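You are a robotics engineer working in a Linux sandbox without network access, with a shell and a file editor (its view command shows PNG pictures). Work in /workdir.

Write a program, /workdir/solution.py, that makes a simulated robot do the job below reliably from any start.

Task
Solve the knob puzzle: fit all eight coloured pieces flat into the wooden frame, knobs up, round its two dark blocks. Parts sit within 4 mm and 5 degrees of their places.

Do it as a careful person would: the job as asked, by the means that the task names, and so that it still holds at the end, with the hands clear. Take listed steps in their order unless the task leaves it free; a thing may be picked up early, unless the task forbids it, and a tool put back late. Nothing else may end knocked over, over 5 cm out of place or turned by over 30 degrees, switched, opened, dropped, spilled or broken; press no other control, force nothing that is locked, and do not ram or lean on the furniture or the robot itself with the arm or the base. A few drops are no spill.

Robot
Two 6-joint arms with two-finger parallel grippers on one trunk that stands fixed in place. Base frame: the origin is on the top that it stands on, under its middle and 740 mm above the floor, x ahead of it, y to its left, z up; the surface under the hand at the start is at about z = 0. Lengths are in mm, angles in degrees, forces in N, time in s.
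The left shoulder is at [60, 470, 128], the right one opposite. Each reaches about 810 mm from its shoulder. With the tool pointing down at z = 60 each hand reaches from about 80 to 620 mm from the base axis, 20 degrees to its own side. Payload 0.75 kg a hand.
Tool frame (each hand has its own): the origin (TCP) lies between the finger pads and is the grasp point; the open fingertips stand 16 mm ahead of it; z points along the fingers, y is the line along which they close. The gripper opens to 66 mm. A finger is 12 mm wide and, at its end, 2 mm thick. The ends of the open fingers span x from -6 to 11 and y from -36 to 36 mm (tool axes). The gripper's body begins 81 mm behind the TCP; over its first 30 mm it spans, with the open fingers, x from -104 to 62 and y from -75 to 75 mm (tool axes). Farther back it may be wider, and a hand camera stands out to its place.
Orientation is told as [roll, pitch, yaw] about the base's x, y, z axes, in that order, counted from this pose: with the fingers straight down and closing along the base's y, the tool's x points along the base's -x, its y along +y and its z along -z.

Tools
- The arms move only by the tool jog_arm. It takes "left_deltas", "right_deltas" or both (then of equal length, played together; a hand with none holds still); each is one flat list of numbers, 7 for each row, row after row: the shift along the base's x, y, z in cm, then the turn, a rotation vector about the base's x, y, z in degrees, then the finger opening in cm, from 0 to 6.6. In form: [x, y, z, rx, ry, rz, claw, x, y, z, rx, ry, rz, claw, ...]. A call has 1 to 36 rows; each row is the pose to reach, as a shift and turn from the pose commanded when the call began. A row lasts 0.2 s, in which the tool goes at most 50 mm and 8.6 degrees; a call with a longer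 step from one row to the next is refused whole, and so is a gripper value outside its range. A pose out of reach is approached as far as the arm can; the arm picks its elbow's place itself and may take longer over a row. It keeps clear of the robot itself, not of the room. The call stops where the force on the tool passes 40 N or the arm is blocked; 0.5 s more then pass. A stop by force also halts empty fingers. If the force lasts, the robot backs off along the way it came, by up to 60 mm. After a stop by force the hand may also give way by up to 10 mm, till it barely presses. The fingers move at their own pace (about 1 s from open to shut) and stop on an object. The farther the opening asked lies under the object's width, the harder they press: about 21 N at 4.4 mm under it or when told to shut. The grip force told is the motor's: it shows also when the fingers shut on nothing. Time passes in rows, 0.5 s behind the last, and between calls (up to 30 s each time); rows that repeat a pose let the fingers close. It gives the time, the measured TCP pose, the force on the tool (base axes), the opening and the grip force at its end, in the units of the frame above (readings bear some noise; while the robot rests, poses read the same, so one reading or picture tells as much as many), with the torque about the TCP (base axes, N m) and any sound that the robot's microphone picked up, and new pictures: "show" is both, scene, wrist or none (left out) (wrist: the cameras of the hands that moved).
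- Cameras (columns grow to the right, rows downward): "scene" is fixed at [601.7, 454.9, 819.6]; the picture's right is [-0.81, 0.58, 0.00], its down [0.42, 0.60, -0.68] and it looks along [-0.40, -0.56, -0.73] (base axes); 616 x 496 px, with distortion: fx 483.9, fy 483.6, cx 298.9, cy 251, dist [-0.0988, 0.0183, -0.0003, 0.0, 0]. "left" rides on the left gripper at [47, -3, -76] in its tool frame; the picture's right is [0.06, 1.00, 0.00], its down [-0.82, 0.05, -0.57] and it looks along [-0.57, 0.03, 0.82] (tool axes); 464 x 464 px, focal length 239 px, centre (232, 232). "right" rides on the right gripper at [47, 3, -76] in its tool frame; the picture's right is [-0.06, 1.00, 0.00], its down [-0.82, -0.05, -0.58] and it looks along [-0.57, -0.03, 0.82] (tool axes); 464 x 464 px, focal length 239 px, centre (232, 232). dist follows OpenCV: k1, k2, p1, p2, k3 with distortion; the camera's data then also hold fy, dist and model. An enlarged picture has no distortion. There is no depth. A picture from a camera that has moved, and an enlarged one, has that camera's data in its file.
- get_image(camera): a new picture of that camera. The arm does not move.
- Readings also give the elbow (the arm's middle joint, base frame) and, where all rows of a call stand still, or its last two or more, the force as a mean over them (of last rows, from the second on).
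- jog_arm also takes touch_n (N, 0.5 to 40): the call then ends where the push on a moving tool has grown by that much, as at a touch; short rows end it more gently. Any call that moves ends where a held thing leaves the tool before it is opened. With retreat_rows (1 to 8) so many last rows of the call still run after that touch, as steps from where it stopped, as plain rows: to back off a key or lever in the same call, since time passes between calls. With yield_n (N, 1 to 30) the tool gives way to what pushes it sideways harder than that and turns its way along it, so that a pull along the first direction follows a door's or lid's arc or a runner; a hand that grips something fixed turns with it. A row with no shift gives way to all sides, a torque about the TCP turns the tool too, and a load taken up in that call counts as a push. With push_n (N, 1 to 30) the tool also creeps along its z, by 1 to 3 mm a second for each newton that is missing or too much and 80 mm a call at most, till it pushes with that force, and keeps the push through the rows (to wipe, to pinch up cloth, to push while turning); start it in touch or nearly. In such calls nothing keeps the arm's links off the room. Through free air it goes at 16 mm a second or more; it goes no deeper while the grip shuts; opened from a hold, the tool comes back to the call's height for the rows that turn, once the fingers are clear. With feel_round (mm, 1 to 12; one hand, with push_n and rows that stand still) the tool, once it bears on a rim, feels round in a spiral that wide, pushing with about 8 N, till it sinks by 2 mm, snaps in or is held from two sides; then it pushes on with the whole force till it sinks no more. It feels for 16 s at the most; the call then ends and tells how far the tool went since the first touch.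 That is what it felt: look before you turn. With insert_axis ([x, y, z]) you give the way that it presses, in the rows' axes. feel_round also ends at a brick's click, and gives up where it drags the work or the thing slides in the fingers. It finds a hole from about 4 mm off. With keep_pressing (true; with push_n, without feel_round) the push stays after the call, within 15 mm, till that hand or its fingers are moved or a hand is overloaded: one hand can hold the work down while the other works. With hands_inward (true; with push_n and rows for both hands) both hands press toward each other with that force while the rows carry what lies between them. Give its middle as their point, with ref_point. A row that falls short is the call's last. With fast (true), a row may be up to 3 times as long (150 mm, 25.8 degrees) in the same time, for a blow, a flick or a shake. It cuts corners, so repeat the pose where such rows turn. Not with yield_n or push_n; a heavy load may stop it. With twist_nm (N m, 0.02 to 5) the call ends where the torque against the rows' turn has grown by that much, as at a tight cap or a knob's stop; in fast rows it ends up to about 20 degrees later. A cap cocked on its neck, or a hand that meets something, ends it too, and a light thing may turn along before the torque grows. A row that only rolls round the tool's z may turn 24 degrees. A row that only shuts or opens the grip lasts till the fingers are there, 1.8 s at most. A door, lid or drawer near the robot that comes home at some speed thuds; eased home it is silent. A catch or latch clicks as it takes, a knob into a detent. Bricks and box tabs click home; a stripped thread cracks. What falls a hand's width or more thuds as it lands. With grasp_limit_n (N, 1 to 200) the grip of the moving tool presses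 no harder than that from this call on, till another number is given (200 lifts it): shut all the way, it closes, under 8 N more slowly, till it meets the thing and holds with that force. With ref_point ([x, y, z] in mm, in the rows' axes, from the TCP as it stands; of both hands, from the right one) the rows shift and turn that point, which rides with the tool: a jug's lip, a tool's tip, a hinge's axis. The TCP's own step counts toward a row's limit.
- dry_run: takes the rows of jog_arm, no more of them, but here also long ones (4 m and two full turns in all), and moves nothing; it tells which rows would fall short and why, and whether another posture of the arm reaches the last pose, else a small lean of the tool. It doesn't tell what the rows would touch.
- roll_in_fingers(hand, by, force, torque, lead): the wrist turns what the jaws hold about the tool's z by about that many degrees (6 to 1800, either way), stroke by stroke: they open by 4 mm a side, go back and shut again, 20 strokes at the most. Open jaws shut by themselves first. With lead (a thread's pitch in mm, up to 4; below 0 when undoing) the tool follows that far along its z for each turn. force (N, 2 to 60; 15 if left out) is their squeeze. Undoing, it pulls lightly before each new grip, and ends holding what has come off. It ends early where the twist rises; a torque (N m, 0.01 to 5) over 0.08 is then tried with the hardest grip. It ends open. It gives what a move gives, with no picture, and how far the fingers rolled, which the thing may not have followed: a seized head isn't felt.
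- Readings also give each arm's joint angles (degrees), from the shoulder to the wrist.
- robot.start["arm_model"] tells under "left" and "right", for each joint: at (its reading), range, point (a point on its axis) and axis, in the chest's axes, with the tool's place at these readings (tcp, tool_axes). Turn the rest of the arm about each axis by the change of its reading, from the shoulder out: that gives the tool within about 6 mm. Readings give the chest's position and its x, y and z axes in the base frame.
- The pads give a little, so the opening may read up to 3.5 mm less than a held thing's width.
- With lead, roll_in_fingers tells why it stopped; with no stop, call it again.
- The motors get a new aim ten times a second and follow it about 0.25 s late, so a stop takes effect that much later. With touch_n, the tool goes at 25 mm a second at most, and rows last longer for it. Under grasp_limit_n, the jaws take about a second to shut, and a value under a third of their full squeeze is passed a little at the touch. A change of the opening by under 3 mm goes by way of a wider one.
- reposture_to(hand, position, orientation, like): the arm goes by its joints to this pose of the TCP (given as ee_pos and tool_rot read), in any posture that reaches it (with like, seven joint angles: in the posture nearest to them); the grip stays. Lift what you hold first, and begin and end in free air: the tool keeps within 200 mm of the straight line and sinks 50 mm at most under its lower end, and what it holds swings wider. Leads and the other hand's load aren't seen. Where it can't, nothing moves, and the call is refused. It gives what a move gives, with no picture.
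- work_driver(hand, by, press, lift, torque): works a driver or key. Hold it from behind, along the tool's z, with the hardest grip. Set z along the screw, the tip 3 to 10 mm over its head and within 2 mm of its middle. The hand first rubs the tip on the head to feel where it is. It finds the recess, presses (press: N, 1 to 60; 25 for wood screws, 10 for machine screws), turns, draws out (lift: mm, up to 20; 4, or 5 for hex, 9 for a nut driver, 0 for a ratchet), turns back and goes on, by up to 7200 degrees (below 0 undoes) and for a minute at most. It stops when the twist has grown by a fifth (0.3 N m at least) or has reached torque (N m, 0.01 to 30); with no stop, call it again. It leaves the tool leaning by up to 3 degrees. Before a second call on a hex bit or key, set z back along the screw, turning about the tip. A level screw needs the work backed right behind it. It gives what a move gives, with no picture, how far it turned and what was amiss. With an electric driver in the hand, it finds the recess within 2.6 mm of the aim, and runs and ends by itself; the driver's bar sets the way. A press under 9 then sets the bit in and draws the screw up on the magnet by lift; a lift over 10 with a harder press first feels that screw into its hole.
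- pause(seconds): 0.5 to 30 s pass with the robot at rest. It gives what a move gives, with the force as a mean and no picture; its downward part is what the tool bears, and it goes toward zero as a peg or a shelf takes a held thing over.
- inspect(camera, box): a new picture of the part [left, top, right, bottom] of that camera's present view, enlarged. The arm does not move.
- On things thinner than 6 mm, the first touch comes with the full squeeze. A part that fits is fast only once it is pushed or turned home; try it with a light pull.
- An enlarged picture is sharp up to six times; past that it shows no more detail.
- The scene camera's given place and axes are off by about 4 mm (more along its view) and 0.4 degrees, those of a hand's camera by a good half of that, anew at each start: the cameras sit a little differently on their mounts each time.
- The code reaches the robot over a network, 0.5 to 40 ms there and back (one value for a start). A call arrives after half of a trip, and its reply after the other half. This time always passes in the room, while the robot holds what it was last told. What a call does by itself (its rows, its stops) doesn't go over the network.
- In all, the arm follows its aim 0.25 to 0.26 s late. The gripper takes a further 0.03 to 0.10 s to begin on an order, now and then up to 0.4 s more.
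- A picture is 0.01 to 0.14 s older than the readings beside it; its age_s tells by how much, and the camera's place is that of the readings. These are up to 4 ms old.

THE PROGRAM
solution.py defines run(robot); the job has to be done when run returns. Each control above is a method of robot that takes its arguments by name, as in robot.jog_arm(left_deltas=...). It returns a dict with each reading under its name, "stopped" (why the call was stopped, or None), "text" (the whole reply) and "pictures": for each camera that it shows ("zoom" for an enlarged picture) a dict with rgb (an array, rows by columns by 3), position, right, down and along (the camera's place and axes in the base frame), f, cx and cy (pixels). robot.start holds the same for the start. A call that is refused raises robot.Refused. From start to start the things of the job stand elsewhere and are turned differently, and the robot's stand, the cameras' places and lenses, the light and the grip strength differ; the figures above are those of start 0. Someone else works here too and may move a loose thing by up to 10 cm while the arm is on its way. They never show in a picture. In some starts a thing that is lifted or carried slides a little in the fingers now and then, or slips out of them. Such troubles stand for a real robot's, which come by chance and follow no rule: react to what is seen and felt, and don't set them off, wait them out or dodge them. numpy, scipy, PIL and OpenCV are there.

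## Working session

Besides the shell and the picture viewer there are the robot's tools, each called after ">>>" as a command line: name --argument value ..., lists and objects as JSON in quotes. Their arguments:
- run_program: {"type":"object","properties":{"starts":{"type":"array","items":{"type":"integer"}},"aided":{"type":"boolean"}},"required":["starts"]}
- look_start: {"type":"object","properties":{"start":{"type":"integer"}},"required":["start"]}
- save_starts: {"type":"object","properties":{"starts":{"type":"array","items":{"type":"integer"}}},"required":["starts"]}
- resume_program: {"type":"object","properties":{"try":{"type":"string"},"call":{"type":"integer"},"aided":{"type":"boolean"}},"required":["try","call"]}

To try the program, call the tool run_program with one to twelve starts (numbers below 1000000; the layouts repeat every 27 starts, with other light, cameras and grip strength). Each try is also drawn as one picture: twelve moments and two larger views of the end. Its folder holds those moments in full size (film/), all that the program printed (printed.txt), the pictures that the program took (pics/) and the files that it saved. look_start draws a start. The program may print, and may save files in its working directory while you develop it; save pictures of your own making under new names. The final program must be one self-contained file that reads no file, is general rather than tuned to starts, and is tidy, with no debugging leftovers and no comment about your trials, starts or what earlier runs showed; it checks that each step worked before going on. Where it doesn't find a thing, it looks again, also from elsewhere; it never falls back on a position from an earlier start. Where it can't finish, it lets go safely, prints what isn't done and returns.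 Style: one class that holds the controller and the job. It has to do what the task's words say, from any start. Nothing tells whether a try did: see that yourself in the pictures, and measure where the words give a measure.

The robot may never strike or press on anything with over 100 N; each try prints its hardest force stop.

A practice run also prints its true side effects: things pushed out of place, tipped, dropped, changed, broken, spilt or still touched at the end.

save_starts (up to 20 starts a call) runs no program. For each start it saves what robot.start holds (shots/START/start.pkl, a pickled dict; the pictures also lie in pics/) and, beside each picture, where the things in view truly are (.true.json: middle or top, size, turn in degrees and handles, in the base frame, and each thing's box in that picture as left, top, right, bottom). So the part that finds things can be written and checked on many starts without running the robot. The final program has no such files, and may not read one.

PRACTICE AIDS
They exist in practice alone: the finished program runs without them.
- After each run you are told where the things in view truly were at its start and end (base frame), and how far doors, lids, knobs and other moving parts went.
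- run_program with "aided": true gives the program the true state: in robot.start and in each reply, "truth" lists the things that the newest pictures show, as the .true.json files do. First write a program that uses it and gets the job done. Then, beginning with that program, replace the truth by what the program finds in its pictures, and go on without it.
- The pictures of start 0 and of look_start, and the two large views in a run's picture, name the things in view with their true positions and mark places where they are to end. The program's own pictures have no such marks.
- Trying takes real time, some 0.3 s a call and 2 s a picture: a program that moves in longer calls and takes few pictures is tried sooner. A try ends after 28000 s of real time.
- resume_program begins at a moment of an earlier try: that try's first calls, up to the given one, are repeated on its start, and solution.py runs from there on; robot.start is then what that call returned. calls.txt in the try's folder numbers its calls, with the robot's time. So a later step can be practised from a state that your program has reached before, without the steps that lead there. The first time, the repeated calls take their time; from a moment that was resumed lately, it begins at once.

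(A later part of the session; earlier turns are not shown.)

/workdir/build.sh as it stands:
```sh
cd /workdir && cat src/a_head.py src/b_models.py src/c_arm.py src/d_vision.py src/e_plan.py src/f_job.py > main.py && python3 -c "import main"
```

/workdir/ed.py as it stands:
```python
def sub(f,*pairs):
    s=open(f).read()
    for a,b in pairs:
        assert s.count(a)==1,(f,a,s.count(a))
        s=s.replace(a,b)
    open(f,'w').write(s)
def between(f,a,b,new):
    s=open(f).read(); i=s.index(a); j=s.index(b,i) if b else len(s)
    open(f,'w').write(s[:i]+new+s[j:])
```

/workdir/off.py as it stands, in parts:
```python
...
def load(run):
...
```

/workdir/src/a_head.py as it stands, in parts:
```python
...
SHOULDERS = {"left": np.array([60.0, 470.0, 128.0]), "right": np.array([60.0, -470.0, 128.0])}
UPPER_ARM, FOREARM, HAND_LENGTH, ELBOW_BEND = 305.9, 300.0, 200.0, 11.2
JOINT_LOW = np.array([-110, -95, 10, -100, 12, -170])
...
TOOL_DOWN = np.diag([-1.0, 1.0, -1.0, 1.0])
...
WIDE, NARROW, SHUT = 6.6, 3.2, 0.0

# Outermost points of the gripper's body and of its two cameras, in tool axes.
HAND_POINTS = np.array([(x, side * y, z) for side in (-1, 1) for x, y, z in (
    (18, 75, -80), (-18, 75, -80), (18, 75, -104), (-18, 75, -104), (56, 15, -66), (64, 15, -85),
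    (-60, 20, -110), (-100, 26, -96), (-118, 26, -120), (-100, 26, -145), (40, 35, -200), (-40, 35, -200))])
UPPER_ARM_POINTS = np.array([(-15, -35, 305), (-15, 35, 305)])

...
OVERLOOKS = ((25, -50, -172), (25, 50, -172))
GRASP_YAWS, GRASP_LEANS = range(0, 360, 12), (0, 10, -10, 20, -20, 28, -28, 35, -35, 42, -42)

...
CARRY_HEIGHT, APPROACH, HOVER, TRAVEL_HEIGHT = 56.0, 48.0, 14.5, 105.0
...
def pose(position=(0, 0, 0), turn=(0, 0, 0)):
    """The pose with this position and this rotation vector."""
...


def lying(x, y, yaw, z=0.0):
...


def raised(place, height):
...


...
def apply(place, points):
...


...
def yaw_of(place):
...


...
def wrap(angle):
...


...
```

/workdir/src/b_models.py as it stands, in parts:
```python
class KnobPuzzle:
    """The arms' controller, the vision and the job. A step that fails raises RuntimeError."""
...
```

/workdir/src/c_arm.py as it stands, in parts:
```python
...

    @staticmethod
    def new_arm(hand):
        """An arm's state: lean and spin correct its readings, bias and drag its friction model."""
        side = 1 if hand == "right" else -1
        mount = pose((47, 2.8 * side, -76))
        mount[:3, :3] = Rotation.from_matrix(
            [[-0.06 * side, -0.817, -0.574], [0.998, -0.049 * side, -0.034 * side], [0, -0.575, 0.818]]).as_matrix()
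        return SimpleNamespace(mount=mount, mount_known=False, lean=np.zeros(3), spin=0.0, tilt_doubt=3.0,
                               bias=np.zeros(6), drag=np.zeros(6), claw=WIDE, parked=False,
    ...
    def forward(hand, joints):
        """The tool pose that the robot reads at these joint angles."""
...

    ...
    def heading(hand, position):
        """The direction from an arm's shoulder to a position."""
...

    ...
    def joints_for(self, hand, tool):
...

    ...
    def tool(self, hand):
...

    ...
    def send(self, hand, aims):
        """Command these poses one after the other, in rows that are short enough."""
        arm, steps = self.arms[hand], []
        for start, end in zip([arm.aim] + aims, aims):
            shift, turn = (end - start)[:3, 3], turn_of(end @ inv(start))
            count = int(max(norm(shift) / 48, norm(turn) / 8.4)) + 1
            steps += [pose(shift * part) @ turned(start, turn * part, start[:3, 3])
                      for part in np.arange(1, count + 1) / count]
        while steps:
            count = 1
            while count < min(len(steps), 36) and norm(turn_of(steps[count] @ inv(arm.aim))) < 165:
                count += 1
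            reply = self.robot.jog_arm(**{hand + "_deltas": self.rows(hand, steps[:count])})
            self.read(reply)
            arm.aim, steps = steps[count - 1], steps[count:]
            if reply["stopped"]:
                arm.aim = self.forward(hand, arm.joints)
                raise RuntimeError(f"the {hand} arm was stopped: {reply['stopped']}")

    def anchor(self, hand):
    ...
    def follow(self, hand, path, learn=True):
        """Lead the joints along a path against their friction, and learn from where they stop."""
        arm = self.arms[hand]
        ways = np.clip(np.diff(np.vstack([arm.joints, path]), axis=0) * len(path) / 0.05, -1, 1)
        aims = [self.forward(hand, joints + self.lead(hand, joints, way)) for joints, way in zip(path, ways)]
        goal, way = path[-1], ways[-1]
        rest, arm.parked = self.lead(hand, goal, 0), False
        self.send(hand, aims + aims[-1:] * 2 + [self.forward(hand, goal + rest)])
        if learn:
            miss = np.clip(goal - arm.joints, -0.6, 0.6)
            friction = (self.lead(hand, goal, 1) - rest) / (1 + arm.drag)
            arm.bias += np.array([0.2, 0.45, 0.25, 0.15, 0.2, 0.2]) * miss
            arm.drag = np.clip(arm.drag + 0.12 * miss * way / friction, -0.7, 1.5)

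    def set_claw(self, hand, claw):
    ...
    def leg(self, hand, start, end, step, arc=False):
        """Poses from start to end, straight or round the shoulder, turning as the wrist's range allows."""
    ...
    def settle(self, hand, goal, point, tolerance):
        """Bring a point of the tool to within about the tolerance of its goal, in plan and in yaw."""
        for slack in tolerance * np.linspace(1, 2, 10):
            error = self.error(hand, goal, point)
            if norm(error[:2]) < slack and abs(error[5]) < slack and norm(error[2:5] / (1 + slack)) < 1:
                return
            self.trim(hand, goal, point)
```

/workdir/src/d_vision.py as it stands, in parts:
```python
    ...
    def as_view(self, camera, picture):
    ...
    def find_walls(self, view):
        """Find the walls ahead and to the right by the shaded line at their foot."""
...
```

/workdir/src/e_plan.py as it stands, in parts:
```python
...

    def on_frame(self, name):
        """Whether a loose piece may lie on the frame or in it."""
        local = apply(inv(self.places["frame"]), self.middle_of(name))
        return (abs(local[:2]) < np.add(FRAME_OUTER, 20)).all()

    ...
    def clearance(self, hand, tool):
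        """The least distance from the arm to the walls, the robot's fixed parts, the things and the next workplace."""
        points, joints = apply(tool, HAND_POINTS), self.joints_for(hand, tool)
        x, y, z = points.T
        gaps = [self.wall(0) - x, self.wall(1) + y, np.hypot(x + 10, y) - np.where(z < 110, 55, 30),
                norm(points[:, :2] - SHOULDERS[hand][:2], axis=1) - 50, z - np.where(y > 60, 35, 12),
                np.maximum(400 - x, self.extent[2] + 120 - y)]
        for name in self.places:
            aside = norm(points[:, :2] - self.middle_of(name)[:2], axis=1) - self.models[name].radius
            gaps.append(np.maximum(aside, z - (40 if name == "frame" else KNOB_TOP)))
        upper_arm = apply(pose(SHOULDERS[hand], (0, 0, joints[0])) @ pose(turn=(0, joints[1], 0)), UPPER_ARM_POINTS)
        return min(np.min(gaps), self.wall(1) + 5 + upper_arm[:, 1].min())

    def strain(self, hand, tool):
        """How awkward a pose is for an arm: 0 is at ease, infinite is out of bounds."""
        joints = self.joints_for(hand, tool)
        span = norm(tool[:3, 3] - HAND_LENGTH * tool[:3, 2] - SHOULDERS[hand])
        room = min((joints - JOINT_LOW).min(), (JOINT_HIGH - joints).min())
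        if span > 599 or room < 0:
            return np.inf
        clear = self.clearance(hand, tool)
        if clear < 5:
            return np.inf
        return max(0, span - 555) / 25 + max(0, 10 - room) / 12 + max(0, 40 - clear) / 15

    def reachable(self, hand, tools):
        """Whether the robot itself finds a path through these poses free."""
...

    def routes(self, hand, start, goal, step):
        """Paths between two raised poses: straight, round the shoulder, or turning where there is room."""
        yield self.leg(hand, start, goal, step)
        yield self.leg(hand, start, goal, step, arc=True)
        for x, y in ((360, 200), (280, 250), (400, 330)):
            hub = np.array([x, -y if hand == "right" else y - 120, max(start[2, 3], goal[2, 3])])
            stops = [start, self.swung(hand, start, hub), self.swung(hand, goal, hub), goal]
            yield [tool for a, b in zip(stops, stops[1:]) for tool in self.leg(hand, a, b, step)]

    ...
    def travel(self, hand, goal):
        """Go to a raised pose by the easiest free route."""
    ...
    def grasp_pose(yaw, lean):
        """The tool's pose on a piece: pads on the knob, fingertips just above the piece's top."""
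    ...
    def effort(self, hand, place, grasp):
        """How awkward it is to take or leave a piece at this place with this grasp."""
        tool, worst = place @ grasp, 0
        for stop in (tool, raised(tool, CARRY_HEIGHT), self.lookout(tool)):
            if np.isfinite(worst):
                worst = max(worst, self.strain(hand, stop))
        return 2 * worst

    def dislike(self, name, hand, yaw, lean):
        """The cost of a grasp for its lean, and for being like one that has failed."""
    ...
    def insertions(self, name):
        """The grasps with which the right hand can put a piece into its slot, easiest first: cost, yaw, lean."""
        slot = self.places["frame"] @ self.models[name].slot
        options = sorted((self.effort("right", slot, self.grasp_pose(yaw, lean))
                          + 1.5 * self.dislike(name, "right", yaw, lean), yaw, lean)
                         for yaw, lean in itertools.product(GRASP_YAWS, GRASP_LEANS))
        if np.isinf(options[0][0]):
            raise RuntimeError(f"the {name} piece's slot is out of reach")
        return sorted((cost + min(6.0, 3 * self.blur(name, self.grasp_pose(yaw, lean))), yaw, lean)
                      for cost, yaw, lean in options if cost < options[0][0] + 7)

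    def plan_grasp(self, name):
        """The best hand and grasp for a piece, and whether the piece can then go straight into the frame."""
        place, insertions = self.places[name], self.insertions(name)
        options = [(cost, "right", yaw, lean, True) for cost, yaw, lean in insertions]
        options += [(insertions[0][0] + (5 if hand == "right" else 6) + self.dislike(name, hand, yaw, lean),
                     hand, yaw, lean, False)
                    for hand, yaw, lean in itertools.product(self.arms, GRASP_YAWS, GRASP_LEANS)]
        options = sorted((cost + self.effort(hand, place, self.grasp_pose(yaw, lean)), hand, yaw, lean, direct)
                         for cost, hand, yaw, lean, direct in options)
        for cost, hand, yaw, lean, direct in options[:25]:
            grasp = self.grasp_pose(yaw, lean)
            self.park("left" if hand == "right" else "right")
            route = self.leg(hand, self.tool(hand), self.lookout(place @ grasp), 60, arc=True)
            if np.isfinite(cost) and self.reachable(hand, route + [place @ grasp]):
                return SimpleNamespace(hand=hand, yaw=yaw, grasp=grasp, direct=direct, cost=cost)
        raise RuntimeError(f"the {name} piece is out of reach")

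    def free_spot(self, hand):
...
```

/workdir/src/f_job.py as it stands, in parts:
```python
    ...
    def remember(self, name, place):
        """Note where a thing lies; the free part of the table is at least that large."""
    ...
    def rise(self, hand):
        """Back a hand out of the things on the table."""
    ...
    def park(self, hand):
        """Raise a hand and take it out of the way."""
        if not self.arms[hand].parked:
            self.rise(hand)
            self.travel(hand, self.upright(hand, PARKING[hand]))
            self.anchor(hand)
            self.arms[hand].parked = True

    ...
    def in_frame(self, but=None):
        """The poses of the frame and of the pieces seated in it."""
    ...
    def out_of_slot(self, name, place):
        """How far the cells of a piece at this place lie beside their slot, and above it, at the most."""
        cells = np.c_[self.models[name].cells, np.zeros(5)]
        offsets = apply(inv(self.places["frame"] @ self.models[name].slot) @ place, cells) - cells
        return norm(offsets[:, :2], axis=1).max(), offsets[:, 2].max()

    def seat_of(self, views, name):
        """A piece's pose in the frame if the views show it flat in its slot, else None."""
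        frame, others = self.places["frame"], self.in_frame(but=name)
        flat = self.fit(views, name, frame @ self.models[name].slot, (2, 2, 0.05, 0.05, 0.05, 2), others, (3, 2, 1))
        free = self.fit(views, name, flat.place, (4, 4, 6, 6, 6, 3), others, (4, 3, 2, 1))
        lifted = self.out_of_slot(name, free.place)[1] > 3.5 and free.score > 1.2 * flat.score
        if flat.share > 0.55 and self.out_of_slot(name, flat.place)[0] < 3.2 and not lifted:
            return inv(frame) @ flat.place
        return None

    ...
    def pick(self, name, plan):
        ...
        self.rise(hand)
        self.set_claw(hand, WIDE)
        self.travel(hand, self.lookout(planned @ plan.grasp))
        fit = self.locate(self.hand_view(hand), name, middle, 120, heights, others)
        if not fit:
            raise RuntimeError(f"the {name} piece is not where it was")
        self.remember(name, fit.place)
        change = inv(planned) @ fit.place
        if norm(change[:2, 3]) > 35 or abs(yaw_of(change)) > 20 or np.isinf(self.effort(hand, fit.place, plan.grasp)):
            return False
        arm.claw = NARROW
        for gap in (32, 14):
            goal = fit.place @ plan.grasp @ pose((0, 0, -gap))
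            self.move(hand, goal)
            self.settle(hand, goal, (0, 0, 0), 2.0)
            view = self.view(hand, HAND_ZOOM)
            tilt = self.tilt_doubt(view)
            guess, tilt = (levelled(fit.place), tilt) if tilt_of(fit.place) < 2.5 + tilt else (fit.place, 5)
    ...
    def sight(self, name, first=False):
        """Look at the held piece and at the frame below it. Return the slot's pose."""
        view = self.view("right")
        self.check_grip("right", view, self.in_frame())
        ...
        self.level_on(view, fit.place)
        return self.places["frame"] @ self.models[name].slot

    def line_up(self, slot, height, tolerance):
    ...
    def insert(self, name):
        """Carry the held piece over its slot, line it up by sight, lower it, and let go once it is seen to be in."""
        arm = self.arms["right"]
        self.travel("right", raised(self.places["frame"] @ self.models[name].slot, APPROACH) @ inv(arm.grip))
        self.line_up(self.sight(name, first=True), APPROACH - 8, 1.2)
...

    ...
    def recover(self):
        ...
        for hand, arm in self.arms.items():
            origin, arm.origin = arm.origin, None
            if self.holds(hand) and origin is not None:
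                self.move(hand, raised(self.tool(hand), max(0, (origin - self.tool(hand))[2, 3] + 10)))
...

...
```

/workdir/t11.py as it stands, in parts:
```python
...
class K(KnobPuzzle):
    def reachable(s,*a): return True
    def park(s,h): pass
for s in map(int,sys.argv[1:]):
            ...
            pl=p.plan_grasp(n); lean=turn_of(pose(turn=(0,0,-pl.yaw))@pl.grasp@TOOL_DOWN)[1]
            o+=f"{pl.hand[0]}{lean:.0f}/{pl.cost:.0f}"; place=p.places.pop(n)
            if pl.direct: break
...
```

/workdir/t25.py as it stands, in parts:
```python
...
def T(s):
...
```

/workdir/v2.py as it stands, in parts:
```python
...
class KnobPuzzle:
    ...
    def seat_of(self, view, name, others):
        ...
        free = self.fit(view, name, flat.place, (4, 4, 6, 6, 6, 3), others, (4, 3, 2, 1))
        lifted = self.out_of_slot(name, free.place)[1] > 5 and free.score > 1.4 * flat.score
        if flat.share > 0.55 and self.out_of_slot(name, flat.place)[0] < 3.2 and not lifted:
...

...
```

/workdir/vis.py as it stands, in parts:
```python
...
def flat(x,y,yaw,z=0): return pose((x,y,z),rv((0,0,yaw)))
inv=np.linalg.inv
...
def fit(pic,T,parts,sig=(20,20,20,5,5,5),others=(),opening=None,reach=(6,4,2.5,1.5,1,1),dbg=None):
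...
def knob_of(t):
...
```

```bash
cd /workdir && python3 - <<'EOF'
from ed import *
sub('src/a_head.py',
("(-100, 26, -145), (40, 35, -200), (-40, 35, -200))])\n",
 "(-100, 26, -145), (30, 32, -200), (-30, 32, -200))])\n"
 "FINGER_POINTS = np.array([(x, side * y, z) for side in (-1, 0, 1)\n"
 "                          for x, y, z in ((4, 42, 14), (26, 59, -44), (-26, 59, -44))])\n"),
("# Outermost points of the gripper's body and of its two cameras, in tool axes.","# Outermost points of the gripper's body with its two cameras and of the open fingers, in tool axes."),
("(0, 10, -10, 20, -20, 28, -28, 35, -35, 42, -42)","(0, 8, -8, 15, -15, 22, -22, 29, -29, 36, -36, 42, -42)"))
sub('src/c_arm.py',
('''            if reply["stopped"]:
                arm.aim = self.forward(hand, arm.joints)
                raise RuntimeError(f"the {hand} arm was stopped: {reply['stopped']}")
''','''            if reply["stopped"] or "out of reach" in reply["text"]:
                arm.aim = self.forward(hand, arm.joints)
                raise RuntimeError(f"the {hand} arm was stopped: {reply['stopped'] or 'out of reach'}")
'''),
('''        for slack in tolerance * np.linspace(1, 2, 10):
            error = self.error(hand, goal, point)
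            if norm(error[:2]) < slack and abs(error[5]) < slack and norm(error[2:5] / (1 + slack)) < 1:
                return
''','''        for trims, slack in enumerate(tolerance * np.linspace(1, 2, 10)):
            error = self.error(hand, goal, point)
            if norm(error[:2]) < slack and abs(error[5]) < slack and norm(error[2:5] / (1 + slack)) < 1:
                return
            if trims > 1 and norm(error[:3]) > 5:
                raise RuntimeError(f"something is in the {hand} hand's way")
'''),
("            arm.bias += np.array([0.2, 0.45, 0.25, 0.15, 0.2, 0.2]) * miss\n",
 "            arm.bias = np.clip(arm.bias + np.array([0.2, 0.45, 0.25, 0.15, 0.2, 0.2]) * miss, -0.7, 0.7)\n"))
sub('src/e_plan.py',
('''np.hypot(x + 10, y) - np.where(z < 110, 55, 30),
                norm(points[:, :2] - SHOULDERS[hand][:2], axis=1) - 50, z - np.where(y > 60, 35, 12),
                np.maximum(400 - x, self.extent[2] + 120 - y)]''',
'''np.hypot(x + 10, y) - np.where(z < 110, 55, 30),
                z - np.where(y > 60, 35, 12), np.maximum(400 - x, self.extent[2] + 120 - y)]'''),
("the walls, the robot's fixed parts, the things","the walls, the camera mast, the things"),
('''    def strain(self, hand, tool):''','''    @staticmethod
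    def leeway(hand, tool):
        """About how far the hand is from the zone round its arm's foot that the robot keeps it out of."""
        points = apply(tool, np.vstack([HAND_POINTS, FINGER_POINTS]))
        zone = np.clip(110 - 3 * (points[:, 2] - 85), 42, 110)
        return (norm(points[:, :2] - SHOULDERS[hand][:2], axis=1) - zone).min()

    def strain(self, hand, tool):'''),
('''        clear = self.clearance(hand, tool)
        if clear < 5:
            return np.inf
        return max(0, span - 555) / 25 + max(0, 10 - room) / 12 + max(0, 40 - clear) / 15
''','''        clear, leeway = self.clearance(hand, tool), self.leeway(hand, tool)
        if clear < 5 or leeway < -20:
            return np.inf
        return max(0, span - 555) / 25 + max(0, 10 - room) / 12 + max(0, 40 - clear) / 15 + max(0, 20 - leeway) / 8
'''),
('''    @staticmethod
    def lookout(tool):
        return tool @ pose((0, 0, -75))
''','''    def lookout(self, hand, tool):
        """The pose to look from before a grasp: back along the fingers, or straight above it in a tight spot."""
        back = tool @ pose((0, 0, -75))
        return back if self.clearance(hand, back) > 25 else raised(tool, 75)
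'''),
("self.lookout(tool)):","self.lookout(hand, tool)):"),
('''        for cost, hand, yaw, lean, direct in options[:25]:
            grasp = self.grasp_pose(yaw, lean)
            self.park("left" if hand == "right" else "right")
            route = self.leg(hand, self.tool(hand), self.lookout(place @ grasp), 60, arc=True)
            if np.isfinite(cost) and self.reachable(hand, route + [place @ grasp]):
                return SimpleNamespace(hand=hand, yaw=yaw, grasp=grasp, direct=direct, cost=cost)
        raise RuntimeError(f"the {name} piece is out of reach")
''','''        plans = [SimpleNamespace(hand=hand, yaw=yaw, grasp=self.grasp_pose(yaw, lean), direct=direct, cost=cost)
                 for cost, hand, yaw, lean, direct in options[:60] if np.isfinite(cost)]
        if not plans:
            raise RuntimeError(f"the {name} piece is out of reach")
        for plan in plans:
            self.park(OTHER[plan.hand])
            if all(self.can_reach(plan.hand, stop @ plan.grasp) for stop in (place, slot)[:1 + plan.direct]):
                return plan
        return plans[0]
'''),
('''        place, insertions = self.places[name], self.insertions(name)
''','''        place, slot, insertions = self.places[name], self.slot_of(name), self.insertions(name)
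'''),
('''        slot = self.places["frame"] @ self.models[name].slot
        options = sorted((self.effort("right", slot, self.grasp_pose(yaw, lean))''','''        options = sorted((self.effort("right", self.slot_of(name), self.grasp_pose(yaw, lean))'''),
('''    def on_frame(self, name):''','''    def slot_of(self, name):
        return self.places["frame"] @ self.models[name].slot

    def on_frame(self, name):'''),
('''    def routes(self, hand''','''    def can_reach(self, hand, tool):
        """Whether the robot itself lets the hand come down to this pose."""
        return self.reachable(hand, self.leg(hand, self.tool(hand), raised(tool, 90), 60, arc=True) + [tool])

    def routes(self, hand'''))
sub('src/a_head.py',('UPPER_ARM, FOREARM,','OTHER = {"left": "right", "right": "left"}\nUPPER_ARM, FOREARM,'))
sub('src/f_job.py',
('self.park("left" if hand == "right" else "right")','self.park(OTHER[hand])'),
('inv(self.places["frame"] @ self.models[name].slot) @ place','inv(self.slot_of(name)) @ place'),
('self.fit(views, name, frame @ self.models[name].slot, (2','self.fit(views, name, self.slot_of(name), (2'),
('''        frame, others = self.places["frame"], self.in_frame(but=name)
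''','''        others = self.in_frame(but=name)
'''),
('return inv(frame) @ flat.place','return inv(self.places["frame"]) @ flat.place'),
('free.score > 1.2 * flat.score','free.score > 1.4 * flat.score'),
('flat.share > 0.55 and','flat.share > 0.7 and'),
('''        self.rise(hand)
        self.set_claw(hand, WIDE)
        self.travel(hand, self.lookout(planned @ plan.grasp))''','''        self.park(OTHER[hand])
        self.rise(hand)
        self.set_claw(hand, WIDE)
        self.travel(hand, self.lookout(hand, planned @ plan.grasp))'''),
('''        if norm(change[:2, 3]) > 35 or abs(yaw_of(change)) > 20 or np.isinf(self.effort(hand, fit.place, plan.grasp)):
''','''        if (norm(change[:2, 3]) > 35 or abs(yaw_of(change)) > 20 or np.isinf(self.effort(hand, fit.place, plan.grasp))
                or not self.can_reach(hand, fit.place @ plan.grasp)):
'''),
('''        return self.places["frame"] @ self.models[name].slot
''','''        return self.slot_of(name)
'''),
('raised(self.places["frame"] @ self.models[name].slot, APPROACH)','raised(self.slot_of(name), APPROACH)'),
('''            origin, arm.origin = arm.origin, None
''','''            origin, arm.origin, arm.bias = arm.origin, None, np.zeros(6)
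'''))
sub('t11.py',("    def reachable(s,*a): return True\n","    def can_reach(s,*a): return True\n"),
('o+=f"{pl.hand[0]}{lean:.0f}/{pl.cost:.0f}"; place=p.places.pop(n)','place=p.places.pop(n); lw=p.leeway(pl.hand,place@pl.grasp); o+=f"{pl.hand[0]}{lean:.0f}/{pl.cost:.0f}"+(f"(lw{lw:.0f} y{wrap(yaw_of(place@pl.grasp@TOOL_DOWN)-p.heading(pl.hand,place[:3,3])):.0f})" if lw<15 else "")'))
EOF
sh build.sh && (timeout 560 python3 t11.py 14 23 17 18 26 0 6 > a.txt & timeout 560 python3 t11.py 2 7 21 8 12 15 16 > b.txt; wait; cat a.txt b.txt)
```

```text
14 626 684 red:r0/1 pink:r0/1 yellow:r15/3 blue:r0/1 orange:r0/1 purple:r0/11(lw-8 y14) white:r0/1 green:r0/1 39s
23 624 574 yellow:r8/2 blue:r8/2 orange:r8/2 purple:r0/1 white:r8/2 green:r0/1 red:r29/4 pink:r15/2 39s
17 722 570 red:r0/1 yellow:r0/1 blue:r0/1 orange:r22/3 purple:r22/3 green:r0/1 pink:l29/10>r0/1 white:r15/2 54s
18 616 588 pink:r0/1 yellow:r8/2 blue:r0/1 orange:r0/1 purple:r8/2 green:r0/1 red:r15/2 white:r15/2 35s
26 716 570 red:r15/3 pink:r8/2 yellow:r0/1 blue:r8/2 orange:r0/1 purple:r29/8>r8/1 white:r29/8 green:r36/5 38s
0 724 570 yellow:r0/1 blue:r0/1 purple:r0/1 white:r0/1 red:r29/5 pink:r22/4 green:r22/3 29s
6 738 576 pink:r8/2 yellow:r22/4 blue:r15/2 orange:r15/2 purple:r0/1 green:r8/2 red:l29/10>r0/1 white:r22/4 48s
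2 718 676 red:r0/1 pink:r0/1 yellow:r0/1 blue:r0/1 orange:r0/1 purple:r0/3 white:r0/1 green:r0/1 39s
7 706 574 red:r0/1 yellow:r0/1 blue:r0/1 orange:r0/1 purple:r29/5 green:r0/1 pink:r22/4 white:l29/10>r0/1 54s
21 718 596 red:r0/1 pink:r0/1 yellow:r0/1 blue:r0/1 orange:r0/1 purple:r0/1 green:r0/1 white:r42/12>r0/1 52s
8 720 586 red:r0/1 yellow:r0/1 blue:r8/2 orange:r8/1 purple:r0/1 white:r0/1 green:r15/2 pink:l29/10>r0/1 49s
12 710 570 yellow:r0/1 blue:r0/1 orange:r22/4 purple:r0/1 white:r0/1 red:r15/3 pink:r15/2 green:r36/5 35s
15 730 600 red:r0/1 pink:r8/2 yellow:r0/1 blue:r0/1 orange:r8/2 purple:r0/1 green:r0/1 white:r29/4 34s
16 716 570 pink:r0/1 blue:r0/1 orange:r0/1 purple:r0/1 green:r8/2 red:r15/2 white:r22/5 27s
```

```bash
cd /workdir && cat > t29.py <<'EOF'
from t25 import *
st=pickle.load(open('shots/14/start.pkl','rb')); p=KnobPuzzle(SimpleNamespace(start=st)); p.find_walls(p.as_view('scene',st['pictures']['scene']))
for n,t in T(14).items():
    if n in('frame','purple'): p.remember(n,lying(*knob_of(t)))
place=p.places['purple']; o=[]
for yaw,lean in itertools.product(GRASP_YAWS,GRASP_LEANS):
    g=p.grasp_pose(yaw,lean); t=place@g; e=p.effort('right',place,g)
    o.append((e+p.dislike('purple','right',yaw,lean),wrap(yaw_of(t@TOOL_DOWN)-p.heading('right',place[:3,3])),lean,p.leeway('right',t),p.clearance('right',t),p.clearance('right',p.lookout('right',t)),*p.joints_for('right',t)))
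o=np.array(sorted(o)); print(np.round(o[np.isfinite(o[:,0])],1)); print(np.round(o[(abs(o[:,1]-160)<10)&(o[:,2]<0)&(o[:,2]>-30)],1))
EOF
python3 t29.py
```

```text
[[   9.4   26.4   22.     0.1   17.5   17.5  -43.1  -12.4  148.7   -6.6   65.1  -12.2]
 [   9.9   26.4   15.    -6.4   22.1   22.1  -45.2  -18.7  152.1   -5.3   61.   -15.1]
 [  10.    14.4    0.    -8.    17.2   17.2  -53.1  -32.5  159.6   -0.    52.9  -14.1]
 [  10.1   14.4    8.    -0.6    6.6    6.6  -50.5  -24.7  155.3   -1.9   57.2  -10.4]
 [  10.5   26.4   29.    -0.4   13.5   13.5  -41.5   -6.2  145.3   -7.4   69.3  -10.1]
 [  10.5   26.4    8.   -13.3   27.8   27.8  -48.1  -25.2  155.6   -3.4   57.   -19.1]
 [  10.9  158.4   -8.   -17.3   38.6   28.6  -57.1  -26.5  156.3    2.9   57.9 -163.8]
 [  11.1  158.4  -15.    -7.1   27.8   27.8  -59.7  -20.   152.7    4.5   61.8 -167.3]
 [  11.3   38.4   22.   -11.7   25.1   25.1  -38.5  -13.5  149.7   -9.5   64.4  -17.8]
 [  11.4   38.4   29.    -8.8   22.1   22.1  -36.1   -7.3  146.6  -10.8   68.4  -14.6]
 [  11.6 -153.6   -8.   -19.2   32.8   28.1  -49.   -26.7  156.4   -3.5   57.7  160.1]
 [  11.6   26.4   36.    -0.9    8.8    8.8  -40.2   -0.1  142.1   -8.1   73.5   -8.4]
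 [  11.7   50.4   29.   -16.9   34.8   32.9  -30.7   -8.9  148.3  -14.1   67.4  -19.1]
 [  12.  -153.6  -15.   -12.2   26.8   26.8  -45.8  -20.2  152.9   -5.4   61.7  164.4]
 [  12.1   38.4   15.   -18.5   28.2   28.2  -41.6  -19.7  152.9   -7.7   60.5  -22.1]
 [  12.2   50.4   36.   -16.6   34.2   31.9  -28.2   -2.8  145.5  -15.3   71.2  -15.8]
 [  12.2 -153.6  -22.    -4.9   21.2   21.2  -43.5  -13.9  149.5   -6.7   65.7  167.4]
 [  12.3   38.4   36.    -9.2   19.5   19.5  -34.2   -1.2  143.5  -11.7   72.5  -12.2]
 [  12.4 -153.6  -29.     1.3   15.9   15.9  -41.8   -7.6  146.1   -7.6   69.9  169.6]
 [  12.6   26.4   42.    -1.2    5.3    5.3  -39.4    5.   139.4   -8.5   77.1   -7.3]
 [  12.8  146.4  -15.   -19.5   29.6   29.6  -63.   -20.8  153.3    6.9   61.4 -160.1]
 [  13.    38.4   42.    -9.5   17.5   17.5  -32.9    3.9  141.   -12.3   76.   -10.5]
 [  13.4 -141.6  -29.    -9.9   23.5   23.5  -36.6   -8.8  147.3  -11.    69.1  164.9]
 [  13.4  158.4  -22.     0.1    5.4    5.4  -61.5  -13.6  149.2    5.5   65.9 -169.7]
 [  13.5 -141.6  -22.   -17.1   26.5   26.5  -39.1  -15.   150.5   -9.7   65.1  161.6]
 [  14.1 -129.6  -36.   -15.2   32.1   32.2  -28.7   -4.2  146.2  -15.6   71.9  163.6]
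 [  14.3   50.4   42.   -16.8   21.7   31.2  -26.5    2.4  143.1  -16.1   74.6  -13.5]
 [  14.3 -141.6  -36.    -7.7   20.7   20.7  -34.6   -2.7  144.2  -11.9   73.2  167.4]
 [  15.1 -129.6  -42.   -15.6   32.8   31.4  -26.9    1.   143.8  -16.3   75.3  166. ]
 [  15.1  146.4  -22.   -12.2    8.6    8.6  -66.   -14.5  150.     8.5   65.4 -163.9]
 [  15.6 -141.6  -42.    -8.1   18.6   18.6  -33.3    2.5  141.7  -12.4   76.7  169.1]]
[[  10.9  158.4   -8.   -17.3   38.6   28.6  -57.1  -26.5  156.3    2.9   57.9 -163.8]
 [  11.1  158.4  -15.    -7.1   27.8   27.8  -59.7  -20.   152.7    4.5   61.8 -167.3]
 [  13.4  158.4  -22.     0.1    5.4    5.4  -61.5  -13.6  149.2    5.5   65.9 -169.7]
 [   inf  158.4  -29.     4.9  -15.5  -15.5  -62.9   -7.3  145.7    6.2   70.2 -171.5]]
```

```bash
cd /workdir && cat > solution.py <<'EOF'
import sys; sys.path.insert(0,'/workdir')
from dev import run
EOF
cat > rep.sh <<'EOF'
# usage: sh rep.sh 024
for d in runs/$1_start*; do echo "== $d $(tail -1 $d/printed.txt)"; grep "TROUBLE\|UNSEATED\|SAYS\|Traceback" $d/dev.txt | grep -v "stops so far\|sh0.00 n0" | cut -c1-190 | head -${2:-12}; echo "   dry fails $(grep -c 'dry:' $d/dev.txt), lowers $(grep -c LOWER $d/dev.txt), spots $(grep -c SPOT $d/dev.txt)"; done
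EOF
```

```text
(no output)
```

>>> run_program --starts '[14,23,17,18,0,6]' --aided true

```text
start 14: the simulator could not run this start; take another

start 23: the simulator could not run this start; take another

start 17: the simulator could not run this start; take another

start 18: the simulator could not run this start; take another

start 0: the simulator could not run this start; take another

start 6: the simulator could not run this start; take another
```

```bash
cd /workdir && sh rep.sh 024
```

```text
== runs/024_start* 
   dry fails , lowers , spots tail: cannot open 'runs/024_start*/printed.txt' for reading: No such file or directory
grep: runs/024_start*/dev.txt: No such file or directory
grep: runs/024_start*/dev.txt: No such file or directory
grep: runs/024_start*/dev.txt: No such file or directory
grep: runs/024_start*/dev.txt: No such file or directory
```

```bash
cd /workdir && ls runs | tail -3; python3 -c "import solution; print(solution.run)"; ls -la dev.txt; sleep 45
```

```text
021_start24
022_start14
023_start14
<function run at 0x7f3f7dec40e0>
-rw-r--r-- 1 agent agent 0 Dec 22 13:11 dev.txt
```

>>> run_program --starts '[14]' --aided true

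```text
start 14: the program ran to its end; ended at 1294 s after 1772 calls; force stops 0; side effects: none; picture: runs/025_start14/film.png
truly, at the start (base frame, mm): wooden puzzle frame middle [403.0, -288.0, 9.0], turned -36.0 degrees; red puzzle piece middle [359.0, -35.0, 16.0], turned -88.0 degrees; blue puzzle piece middle [80.0, -279.0, 16.0], turned 88.0 degrees; yellow puzzle piece middle [328.0, -610.0, 16.0], turned 10.0 degrees; green puzzle piece middle [179.0, -137.0, 16.0], turned -110.0 degrees; orange puzzle piece middle [236.0, -523.0, 16.0], turned 157.0 degrees; pink puzzle piece middle [136.0, 16.0, 16.0], turned -161.0 degrees; purple puzzle piece middle [144.0, -581.0, 16.0], turned -3.0 degrees; white puzzle piece middle [235.0, 6.0, 16.0], turned -39.0 degrees; control board leaflet middle [514.0, 390.0, 133.0], turned -90.0 degrees; purple stepper driver middle [315.0, 549.0, 12.0], turned -180.0 degrees; purple stepper driver middle [315.0, 607.0, 12.0], turned 95.0 degrees; purple stepper driver middle [315.0, 665.0, 12.0], turned -86.0 degrees; pink parts holder middle [285.0, 155.0, 8.0], turned -90.0 degrees; green terminal block middle [313.0, 113.0, 20.0], turned -90.0 degrees; brown capacitor middle [261.0, 111.0, 29.0], turned -90.0 degrees
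truly, at the end (base frame, mm): wooden puzzle frame middle [403.0, -288.0, 9.0], turned -36.0 degrees; red puzzle piece middle [412.0, -343.0, 26.0], turned -36.0 degrees; blue puzzle piece middle [424.0, -277.0, 26.0], turned -36.0 degrees; yellow puzzle piece middle [462.0, -293.0, 26.0], turned -36.0 degrees; green puzzle piece middle [356.0, -302.0, 26.0], turned -36.0 degrees; orange puzzle piece middle [405.0, -251.0, 26.0], turned -36.0 degrees; pink puzzle piece middle [430.0, -319.0, 26.0], turned -36.0 degrees; purple puzzle piece middle [375.0, -242.0, 26.0], turned -36.0 degrees; white puzzle piece middle [381.0, -283.0, 26.0], turned -36.0 degrees; red fuse middle [261.0, 203.0, 19.0], turned -90.0 degrees; green terminal block middle [313.0, 197.0, 20.0], turned -90.0 degrees; purple stepper driver middle [315.0, 549.0, 12.0], turned -180.0 degrees; blue fuse middle [261.0, 175.0, 19.0], turned -90.0 degrees; control board leaflet middle [514.0, 390.0, 133.0], turned -90.0 degrees; yellow fuse middle [261.0, 147.0, 19.0], turned -90.0 degrees; green terminal block middle [313.0, 155.0, 20.0], turned -90.0 degrees
Looking again, since the right hand has no free route.
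Looking again, since the right arm was stopped: out of reach.
All eight pieces are seated.
seated 8 calls 1772
```

```bash
cd /workdir && sh rep.sh 025 && grep -v "fit frame_view\|   seat \|fit sight\|settle" runs/025_start14/dev.txt | awk '/OVERVIEW.*seated 5/{f=1} /OVERVIEW.*seated 6/{f=0} f' | awk '/dry:/{n++; next} {if(n) print "  (" n " dry fails)"; n=0; print}' | cut -c1-170 | head -70
```

```text
== runs/025_start14 seated 8 calls 1772
 639 TROUBLE RuntimeError('the right hand has no free route')
1600 SAYS right hand out of reach, approached as far as the arm can: row 26 (row 26: the arm would meet the robot's body; short by 0.0 mm and 6.0 degrees)
1600 TROUBLE RuntimeError('the right arm was stopped: out of reach')
   dry fails 963, lowers 10, spots 1
 383 OVERVIEW [402.4 -285.5 2.3 y-35.8 t0.0] [-1.7  0.9  0. ] -1.5 [ 45.8   1.8 -74.6] {0: 648, 1: 704} seated 5 bias [0.01, 0.02, 0.02, -0.01, -0.04, 0.03] drag [-0.1 -0
  (2 dry fails)
 387 PLAN purple right 144 lean -15 True 11.2 cpu5
 394   locate right purple [138.0 -570.3 -0.8 y-3.5 t0.8] sh0.94 n83 sc74 TRUE[ 134.5 -570.5   -3. ] z0 t0
  (61 dry fails)
 455 PLAN purple right 324 lean 0 True 10.8 cpu5
 461   locate right purple [137.6 -572.1 -1.3 y-3.2 t0.0] sh0.91 n87 sc71 TRUE[ 134.5 -570.5   -3. ] z0 t0
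  (10 dry fails)
 473 PLAN purple right 108 lean -15 True 12.6 cpu5
 478   locate right purple [137.3 -570.7 -4.4 y-3.7 t0.6] sh0.92 n73 sc62 TRUE[ 134.5 -570.5   -3. ] z0 t0
  (61 dry fails)
 539 PLAN purple right 336 lean 8 True 11.1 cpu5
 544   locate right purple [137.2 -570.5 -2.9 y-3.1 t0.2] sh0.92 n88 sc70 TRUE[ 134.5 -570.5   -3. ] z0 t0
  (59 dry fails)
 603 PLAN purple right 336 lean 22 True 11.0 cpu5
 608   locate right purple [137.3 -569.2 -5.6 y-4.0 t0.4] sh0.78 n75 sc51 TRUE[ 134.5 -570.5   -3. ] z0 t0
  (23 dry fails)
 633 PLAN purple right 108 lean -22 True 15.6 cpu5
  (5 dry fails)
 639 TROUBLE RuntimeError('the right hand has no free route')
 644   locate scene frame [405.4 -295.1 -0.9 y-36.1 t0.8] sh0.79 n542 sc386 TRUE[ 403. -288.  -36.] z0 t0
 645   locate scene purple [137.0 -580.5 0.1 y-3.2 t0.2] sh0.90 n74 sc60 TRUE[ 134.5 -570.5   -3. ] z0 t0
 646   locate scene white None TRUE[219.5  18.6 -39. ] z0 t0
 647   locate scene white None TRUE[219.5  18.6 -39. ] z0 t0
 648   locate scene white None TRUE[219.5  18.6 -39. ] z0 t0
 649   locate scene green [166.5 -149.5 0.2 y-110.2 t0.2] sh0.70 n57 sc38 TRUE[ 166.2 -143.  -110. ] z0 t0
 654   locate right frame [402.3 -285.1 2.1 y-35.8 t0.2] sh0.98 n640 sc564 TRUE[ 403. -288.  -36.] z0 t0
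 660   locate right frame [402.3 -284.5 2.4 y-35.8 t0.4] sh0.99 n665 sc618 TRUE[ 403. -288.  -36.] z0 t0
 662     UNSEATED white [0.0 0.0 0.0 y-0.0 t0.0] sh0.00 n0 sc0 aside0.0 free [0.0 0.0 0.0 y-0.0 t0.0] up0.0 0.00 TRUE[219.5  18.6 -39. ] z0 t0
 662   locate right white None TRUE[219.5  18.6 -39. ] z0 t0
 662   locate right white None TRUE[219.5  18.6 -39. ] z0 t0
 662 OVERVIEW [401.0 -285.6 2.4 y-35.8 t0.0] [-1.9  0.9  0. ] -1.5 [ 45.8   1.8 -74.6] {0: 648, 1: 704} seated 5 bias [0.0, 0.11, 0.01, 0.01, -0.11, -0.03] drag [-0.2  0.
 669   locate scene white None TRUE[219.5  18.6 -39. ] z0 t0
 670   locate scene white None TRUE[219.5  18.6 -39. ] z0 t0
 671   locate scene white None TRUE[219.5  18.6 -39. ] z0 t0
 673   locate right white [214.4 22.9 0.4 y-38.1 t0.3] sh0.91 n72 sc58 TRUE[219.5  18.6 -39. ] z0 t0
 675 PLAN white right 204 lean 0 True 0.6 cpu6
 680   locate right white [216.6 20.5 3.3 y-38.1 t0.1] sh1.00 n85 sc78 TRUE[219.5  18.6 -39. ] z0 t0
 684     pick white [216.6 20.9 3.8 y-38.4 t0.1] sh0.92 n78 sc68 near 1.14 t2.3 TRUE[219.5  18.6 -39. ] z0 t0
 687     pick white [216.5 20.8 3.8 y-38.4 t0.1] sh0.94 n78 sc67 near 1.01 t1.6 TRUE[219.5  18.6 -39. ] z0 t0
 691     check_grip white [217.1 21.1 4.1 y-38.5 t0.2] sh0.92 n67 sc58 near 1.01 t0.7 TRUE[219.5  18.6 -39. ] z0 t0
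 697     check_grip white [363.2 -269.2 61.8 y-35.6 t0.5] sh0.84 n61 sc46 near 1.27 t3.1 TRUE[ 364.8 -271.2  -36. ] z58 t1
 700     check_grip white [364.4 -270.2 53.5 y-36.1 t0.2] sh0.93 n68 sc57 near 1.11 t2.0 TRUE[ 365.8 -272.2  -36. ] z51 t0
 703     check_grip white [363.8 -270.3 32.6 y-36.0 t0.1] sh0.99 n72 sc63 near 0.99 t0.7 TRUE[ 364.8 -272.2  -36. ] z30 t0
 703   SIGHT [-0.0 0.3 20.1 y0.2 t0.2] aside 0.4 up 20.2 TRUE[ 364.8 -272.2  -36. ] z30 t0
 713   LOWER white (-0.2 0.5 12.2 F-0) (-0.1 0.9 10.3 F-0) (-0.2 -0.8 5.8 F-1) (-0.0 0.6 3.7 F-0) (-0.4 0.1 2.7 F0) (-0.0 1.4 0.7 F1)
 715     check_grip white [363.6 -269.5 13.2 y-36.0 t0.8] sh0.90 n65 sc55 near 1.18 t2.2 TRUE[ 364.8 -271.2  -36. ] z10 t1
 715   SIGHT [-0.8 0.4 0.8 y0.4 t0.9] aside 1.0 up 0.9 TRUE[ 364.8 -271.2  -36. ] z10 t1
 724   locate right frame [401.9 -285.2 2.1 y-35.6 t0.3] sh1.00 n759 sc714 TRUE[ 403. -288.  -36.] z0 t0
 730   locate right frame [402.5 -286.0 1.8 y-35.8 t0.6] sh0.99 n742 sc701 TRUE[ 403. -288.  -36.] z0 t0
```

```bash
cd /workdir && grep -v "fit frame_view\|   seat \|fit sight\|settle" runs/025_start14/dev.txt | awk '/OVERVIEW.*seated 7/{f=1} f' | awk '/dry:/{n++; next} {if(n) print "  (" n " dry fails)"; n=0; print}' | grep -v "locate right frame\|check_grip" | cut -c1-130 | head -70; grep "dry:" runs/025_start14/dev.txt | sed 's/row [0-9, ]*(row [0-9]*: //; s/short by.*degrees//' | sort | uniq -c | sort -rn | head -5;  grep "dry:" runs/025_start14/dev.txt | sed -n 1,30p | cut -c35-140
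```

```text
 795 OVERVIEW [401.5 -286.2 2.5 y-35.7 t0.0] [-2.   1.1 -0. ] -1.5 [ 45.8   1.8 -74.6] {0: 648, 1: 704} seated 7 bias [-0.02, 0.12
  (60 dry fails)
 855 PLAN purple right 324 lean 0 True 11.0 cpu8
 860   locate right purple [137.2 -572.7 -3.6 y-3.6 t4.3] sh0.95 n91 sc75 TRUE[ 134.5 -570.5   -3. ] z0 t0
  (40 dry fails)
 900 PLAN purple right 336 lean 8 True 11.2 cpu7
 905   locate right purple [136.2 -570.1 -0.4 y-3.4 t0.1] sh0.89 n85 sc69 TRUE[ 134.5 -570.5   -3. ] z0 t0
  (54 dry fails)
 959 PLAN purple right 324 lean 0 True 10.9 cpu8
 964   locate right purple [137.1 -572.4 -1.4 y-3.4 t0.1] sh0.89 n85 sc67 TRUE[ 134.5 -570.5   -3. ] z0 t0
  (20 dry fails)
 986 PLAN purple right 108 lean -15 True 14.9 cpu8
 991   locate right purple [136.7 -571.1 -3.5 y-3.8 t0.8] sh0.94 n74 sc58 TRUE[ 134.5 -570.5   -3. ] z0 t0
  (61 dry fails)
1052 PLAN purple right 324 lean 0 True 11.3 cpu8
  (2 dry fails)
1060   locate right purple [136.8 -572.1 -1.1 y-3.5 t0.1] sh0.89 n85 sc68 TRUE[ 134.5 -570.5   -3. ] z0 t0
  (61 dry fails)
1121 PLAN purple right 324 lean 0 True 10.8 cpu8
1126   locate right purple [136.3 -572.1 -0.3 y-3.0 t0.1] sh0.91 n87 sc67 TRUE[ 134.5 -570.5   -3. ] z0 t0
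  (1 dry fails)
1140 OVERVIEW [401.1 -286.1 2.6 y-35.7 t0.0] [-1.9  1.1 -0. ] -1.5 [ 45.8   1.8 -74.6] {0: 648, 1: 704} seated 7 bias [0.09, 0.08,
  (11 dry fails)
1153 PLAN purple right 108 lean -15 True 14.9 cpu7
1158   locate right purple [137.1 -571.4 -3.3 y-3.6 t0.5] sh0.94 n74 sc61 TRUE[ 134.5 -570.5   -3. ] z0 t0
  (60 dry fails)
1218 PLAN purple right 156 lean -8 True 11.9 cpu8
  (2 dry fails)
1228   locate right purple [137.0 -570.1 -0.3 y-3.6 t0.5] sh1.00 n88 sc79 TRUE[ 134.5 -570.5   -3. ] z0 t0
  (55 dry fails)
1283 PLAN purple right 156 lean -8 True 12.1 cpu8
1288   locate right purple [137.2 -570.2 -0.3 y-3.2 t0.1] sh0.96 n85 sc74 TRUE[ 134.5 -570.5   -3. ] z0 t0
  (56 dry fails)
1344 PLAN purple right 156 lean -8 True 12.1 cpu7
1349   locate right purple [137.2 -570.1 -0.2 y-4.1 t2.4] sh1.00 n89 sc82 TRUE[ 134.5 -570.5   -3. ] z0 t0
  (61 dry fails)
1410 PLAN purple right 156 lean -22 True 12.0 cpu8
1415   locate right purple [137.3 -569.2 -0.5 y-4.4 t3.2] sh0.97 n85 sc75 TRUE[ 134.5 -570.5   -3. ] z0 t0
  (21 dry fails)
1438 PLAN purple right 108 lean -15 True 15.5 cpu7
1444   locate right purple [137.2 -571.1 -2.9 y-3.9 t1.4] sh0.94 n68 sc58 TRUE[ 134.5 -570.5   -3. ] z0 t0
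  (1 dry fails)
1458 OVERVIEW [403.0 -285.2 1.9 y-35.8 t0.0] [-1.9  0.7  0. ] -1.5 [ 45.8   1.8 -74.6] {0: 648, 1: 704} seated 7 bias [-0.02, -0.0
  (28 dry fails)
1488 PLAN purple right 108 lean -15 True 17.2 cpu7
1493   locate right purple [137.6 -571.5 -3.1 y-3.9 t1.0] sh0.99 n77 sc68 TRUE[ 134.5 -570.5   -3. ] z0 t0
  (61 dry fails)
1554 PLAN purple right 156 lean -8 True 11.6 cpu7
  (2 dry fails)
1564   locate right purple [137.5 -570.7 -1.0 y-3.9 t0.7] sh1.00 n90 sc82 TRUE[ 134.5 -570.5   -3. ] z0 t0
  (31 dry fails)
1597 PLAN purple right 108 lean -15 True 17.4 cpu7
1600 SAYS right hand out of reach, approached as far as the arm can: row 26 (row 26: the arm would meet the robot's body; short by
1600 TROUBLE RuntimeError('the right arm was stopped: out of reach')
1606   locate scene frame [405.4 -298.2 -2.9 y-35.6 t0.3] sh0.79 n652 sc436 TRUE[ 403. -288.  -36.] z0 t0
1607   locate scene purple [137.0 -580.5 0.1 y-3.2 t0.2] sh0.90 n73 sc58 TRUE[ 134.5 -570.5   -3. ] z0 t0
1620 OVERVIEW [401.9 -285.4 2.3 y-35.9 t0.0] [-2.   0.7  0. ] -1.5 [ 45.8   1.8 -74.6] {0: 648, 1: 704} seated 7 bias [0.06, 0.14,
  (54 dry fails)
1675 PLAN purple right 108 lean -15 False 20.5 cpu7
1680   locate right purple [137.7 -573.3 -0.3 y-3.6 t0.6] sh0.91 n79 sc64 TRUE[ 134.5 -570.5   -3. ] z0 t0
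1684     pick purple [137.4 -573.5 1.0 y-4.1 t0.4] sh0.93 n76 sc67 near 1.00 t0.7 TRUE[ 134.5 -570.5   -3. ] z0 t0
1687     pick purple [137.4 -573.2 1.0 y-4.1 t0.7] sh0.97 n77 sc71 near 0.93 t1.7 TRUE[ 134.5 -570.5   -3. ] z0 t0
1693 SPOT [336.9 -495.7 0.0 y23.0 t0.0] cpu8
1706   LOWER purple (-0.1 -0.7 11.2 F-0) (0.5 -1.2 9.5 F0) (0.6 -0.1 6.6 F-0) (-0.0 -0.4 3.9 F0) (0.7 -1.3 2.2 F0) (0.8 -1.1 0.2 F
1711 PLAN purple right 180 lean 0 True 0.7 cpu6
1719   locate right purple [336.7 -495.9 0.4 y24.0 t0.2] sh0.99 n87 sc74 TRUE[ 335.8 -496.9   24. ] z0 t0
1723     pick purple [336.6 -496.1 2.2 y23.9 t0.1] sh0.99 n78 sc74 near 1.00 t0.2 TRUE[ 335.8 -496.9   24. ] z0 t0
1726     pick purple [336.7 -496.3 2.5 y23.8 t0.2] sh0.95 n63 sc55 near 1.03 t1.5 TRUE[ 335.8 -496.9   24. ] z0 t0
1743   SIGHT [0.1 0.8 20.0 y-0.1 t0.1] aside 0.8 up 20.0 TRUE[ 372.8 -227.   -36. ] z30 t0
1750   LOWER purple (0.1 0.8 11.8 F-0) (-0.0 0.6 10.4 F1) (-0.1 -0.0 7.0 F-0) (-0.1 -0.1 5.6 F-0) (-0.0 0.2 1.9 F0) (0.3 0.6 0.4 F
    756    dry: right hand would fall short: the arm would meet the robot's body; ; no clear posture reaches the last pose from here)
     33    dry: right hand would fall short: the arm would meet the robot's body; ; no clear posture reaches the last pose from here; it does with the tool turned by [2
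     32    dry: right hand would fall short: the arm would meet the robot's body; ; no clear posture reaches the last pose from here; it does with the tool turned by [1
     23    dry: right hand would fall short: the arm would meet the robot's body; ; no clear posture reaches the last pose from here; it does with the tool turned by [8
     23    dry: right hand would fall short: the arm would meet the robot's body; ; no clear posture reaches the last pose from here; it does with the tool turned by [-
t: row 19 (row 19: the arm would meet the robot's body; short by 37.0 mm and 0.0 degrees; no clear posture
t: row 18 (row 18: the arm would meet the robot's body; short by 68.0 mm and 0.0 degrees; no clear posture
t: row 2 (row 2: the arm would meet the robot's body; short by 66.0 mm and 0.0 degrees; no clear posture r
t: row 20 (row 20: the arm would meet the robot's body; short by 62.0 mm and 0.0 degrees; no clear posture
t: row 22 (row 22: the arm would meet the robot's body; short by 70.0 mm and 0.0 degrees; no clear posture
t: row 22 (row 22: the arm would meet the robot's body; short by 70.0 mm and 0.0 degrees; no clear posture
t: row 22 (row 22: the arm would meet the robot's body; short by 70.0 mm and 0.0 degrees; no clear posture
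t: row 22 (row 22: the arm would meet the robot's body; short by 71.0 mm and 0.0 degrees; no clear posture
t: row 24 (row 24: the arm would meet the robot's body; short by 34.0 mm and 0.0 degrees; no clear posture
t: row 2 (row 2: the arm would meet the robot's body; short by 66.0 mm and 0.0 degrees; no clear posture r
t: row 4 (row 4: the arm would meet the robot's body; short by 70.0 mm and 0.0 degrees; no clear posture r
t: row 23 (row 23: the arm would meet the robot's body; short by 71.0 mm and 0.0 degrees; no clear posture
t: row 4 (row 4: the arm would meet the robot's body; short by 70.0 mm and 0.0 degrees; no clear posture r
t: row 23 (row 23: the arm would meet the robot's body; short by 71.0 mm and 0.0 degrees; no clear posture
t: row 22 (row 22: the arm would meet the robot's body; short by 69.0 mm and 0.0 degrees; no clear posture
t: row 24 (row 24: the arm would meet the robot's body; short by 9.0 mm and 0.0 degrees; no clear posture 
t: row 5 (row 5: the arm would meet the robot's body; short by 71.0 mm and 0.0 degrees; no clear posture r
t: row 25 (row 25: the arm would meet the robot's body; short by 71.0 mm and 0.0 degrees; no clear posture
t: row 23 (row 23: the arm would meet the robot's body; short by 74.0 mm and 0.0 degrees; no clear posture
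t: row 3 (row 3: the arm would meet the robot's body; short by 69.0 mm and 0.0 degrees; no clear posture r
t: row 24 (row 24: the arm would meet the robot's body; short by 73.0 mm and 0.0 degrees; no clear posture
t: row 6 (row 6: the arm would meet the robot's body; short by 70.0 mm and 0.0 degrees; no clear posture r
t: row 23 (row 23: the arm would meet the robot's body; short by 73.0 mm and 0.0 degrees; no clear posture
t: row 22 (row 22: the arm would meet the robot's body; short by 70.0 mm and 0.0 degrees; no clear posture
t: row 7 (row 7: the arm would meet the robot's body; short by 73.0 mm and 0.0 degrees; no clear posture r
t: row 22 (row 22: the arm would meet the robot's body; short by 70.0 mm and 0.0 degrees; no clear posture
t: row 20 (row 20: the arm would meet the robot's body; short by 62.0 mm and 0.0 degrees; no clear posture
t: row 8 (row 8: the arm would meet the robot's body; short by 73.0 mm and 0.0 degrees; no clear posture r
t: row 22 (row 22: the arm would meet the robot's body; short by 69.0 mm and 0.0 degrees; no clear posture
t: row 22 (row 22: the arm would meet the robot's body; short by 70.0 mm and 0.0 degrees; no clear posture
```

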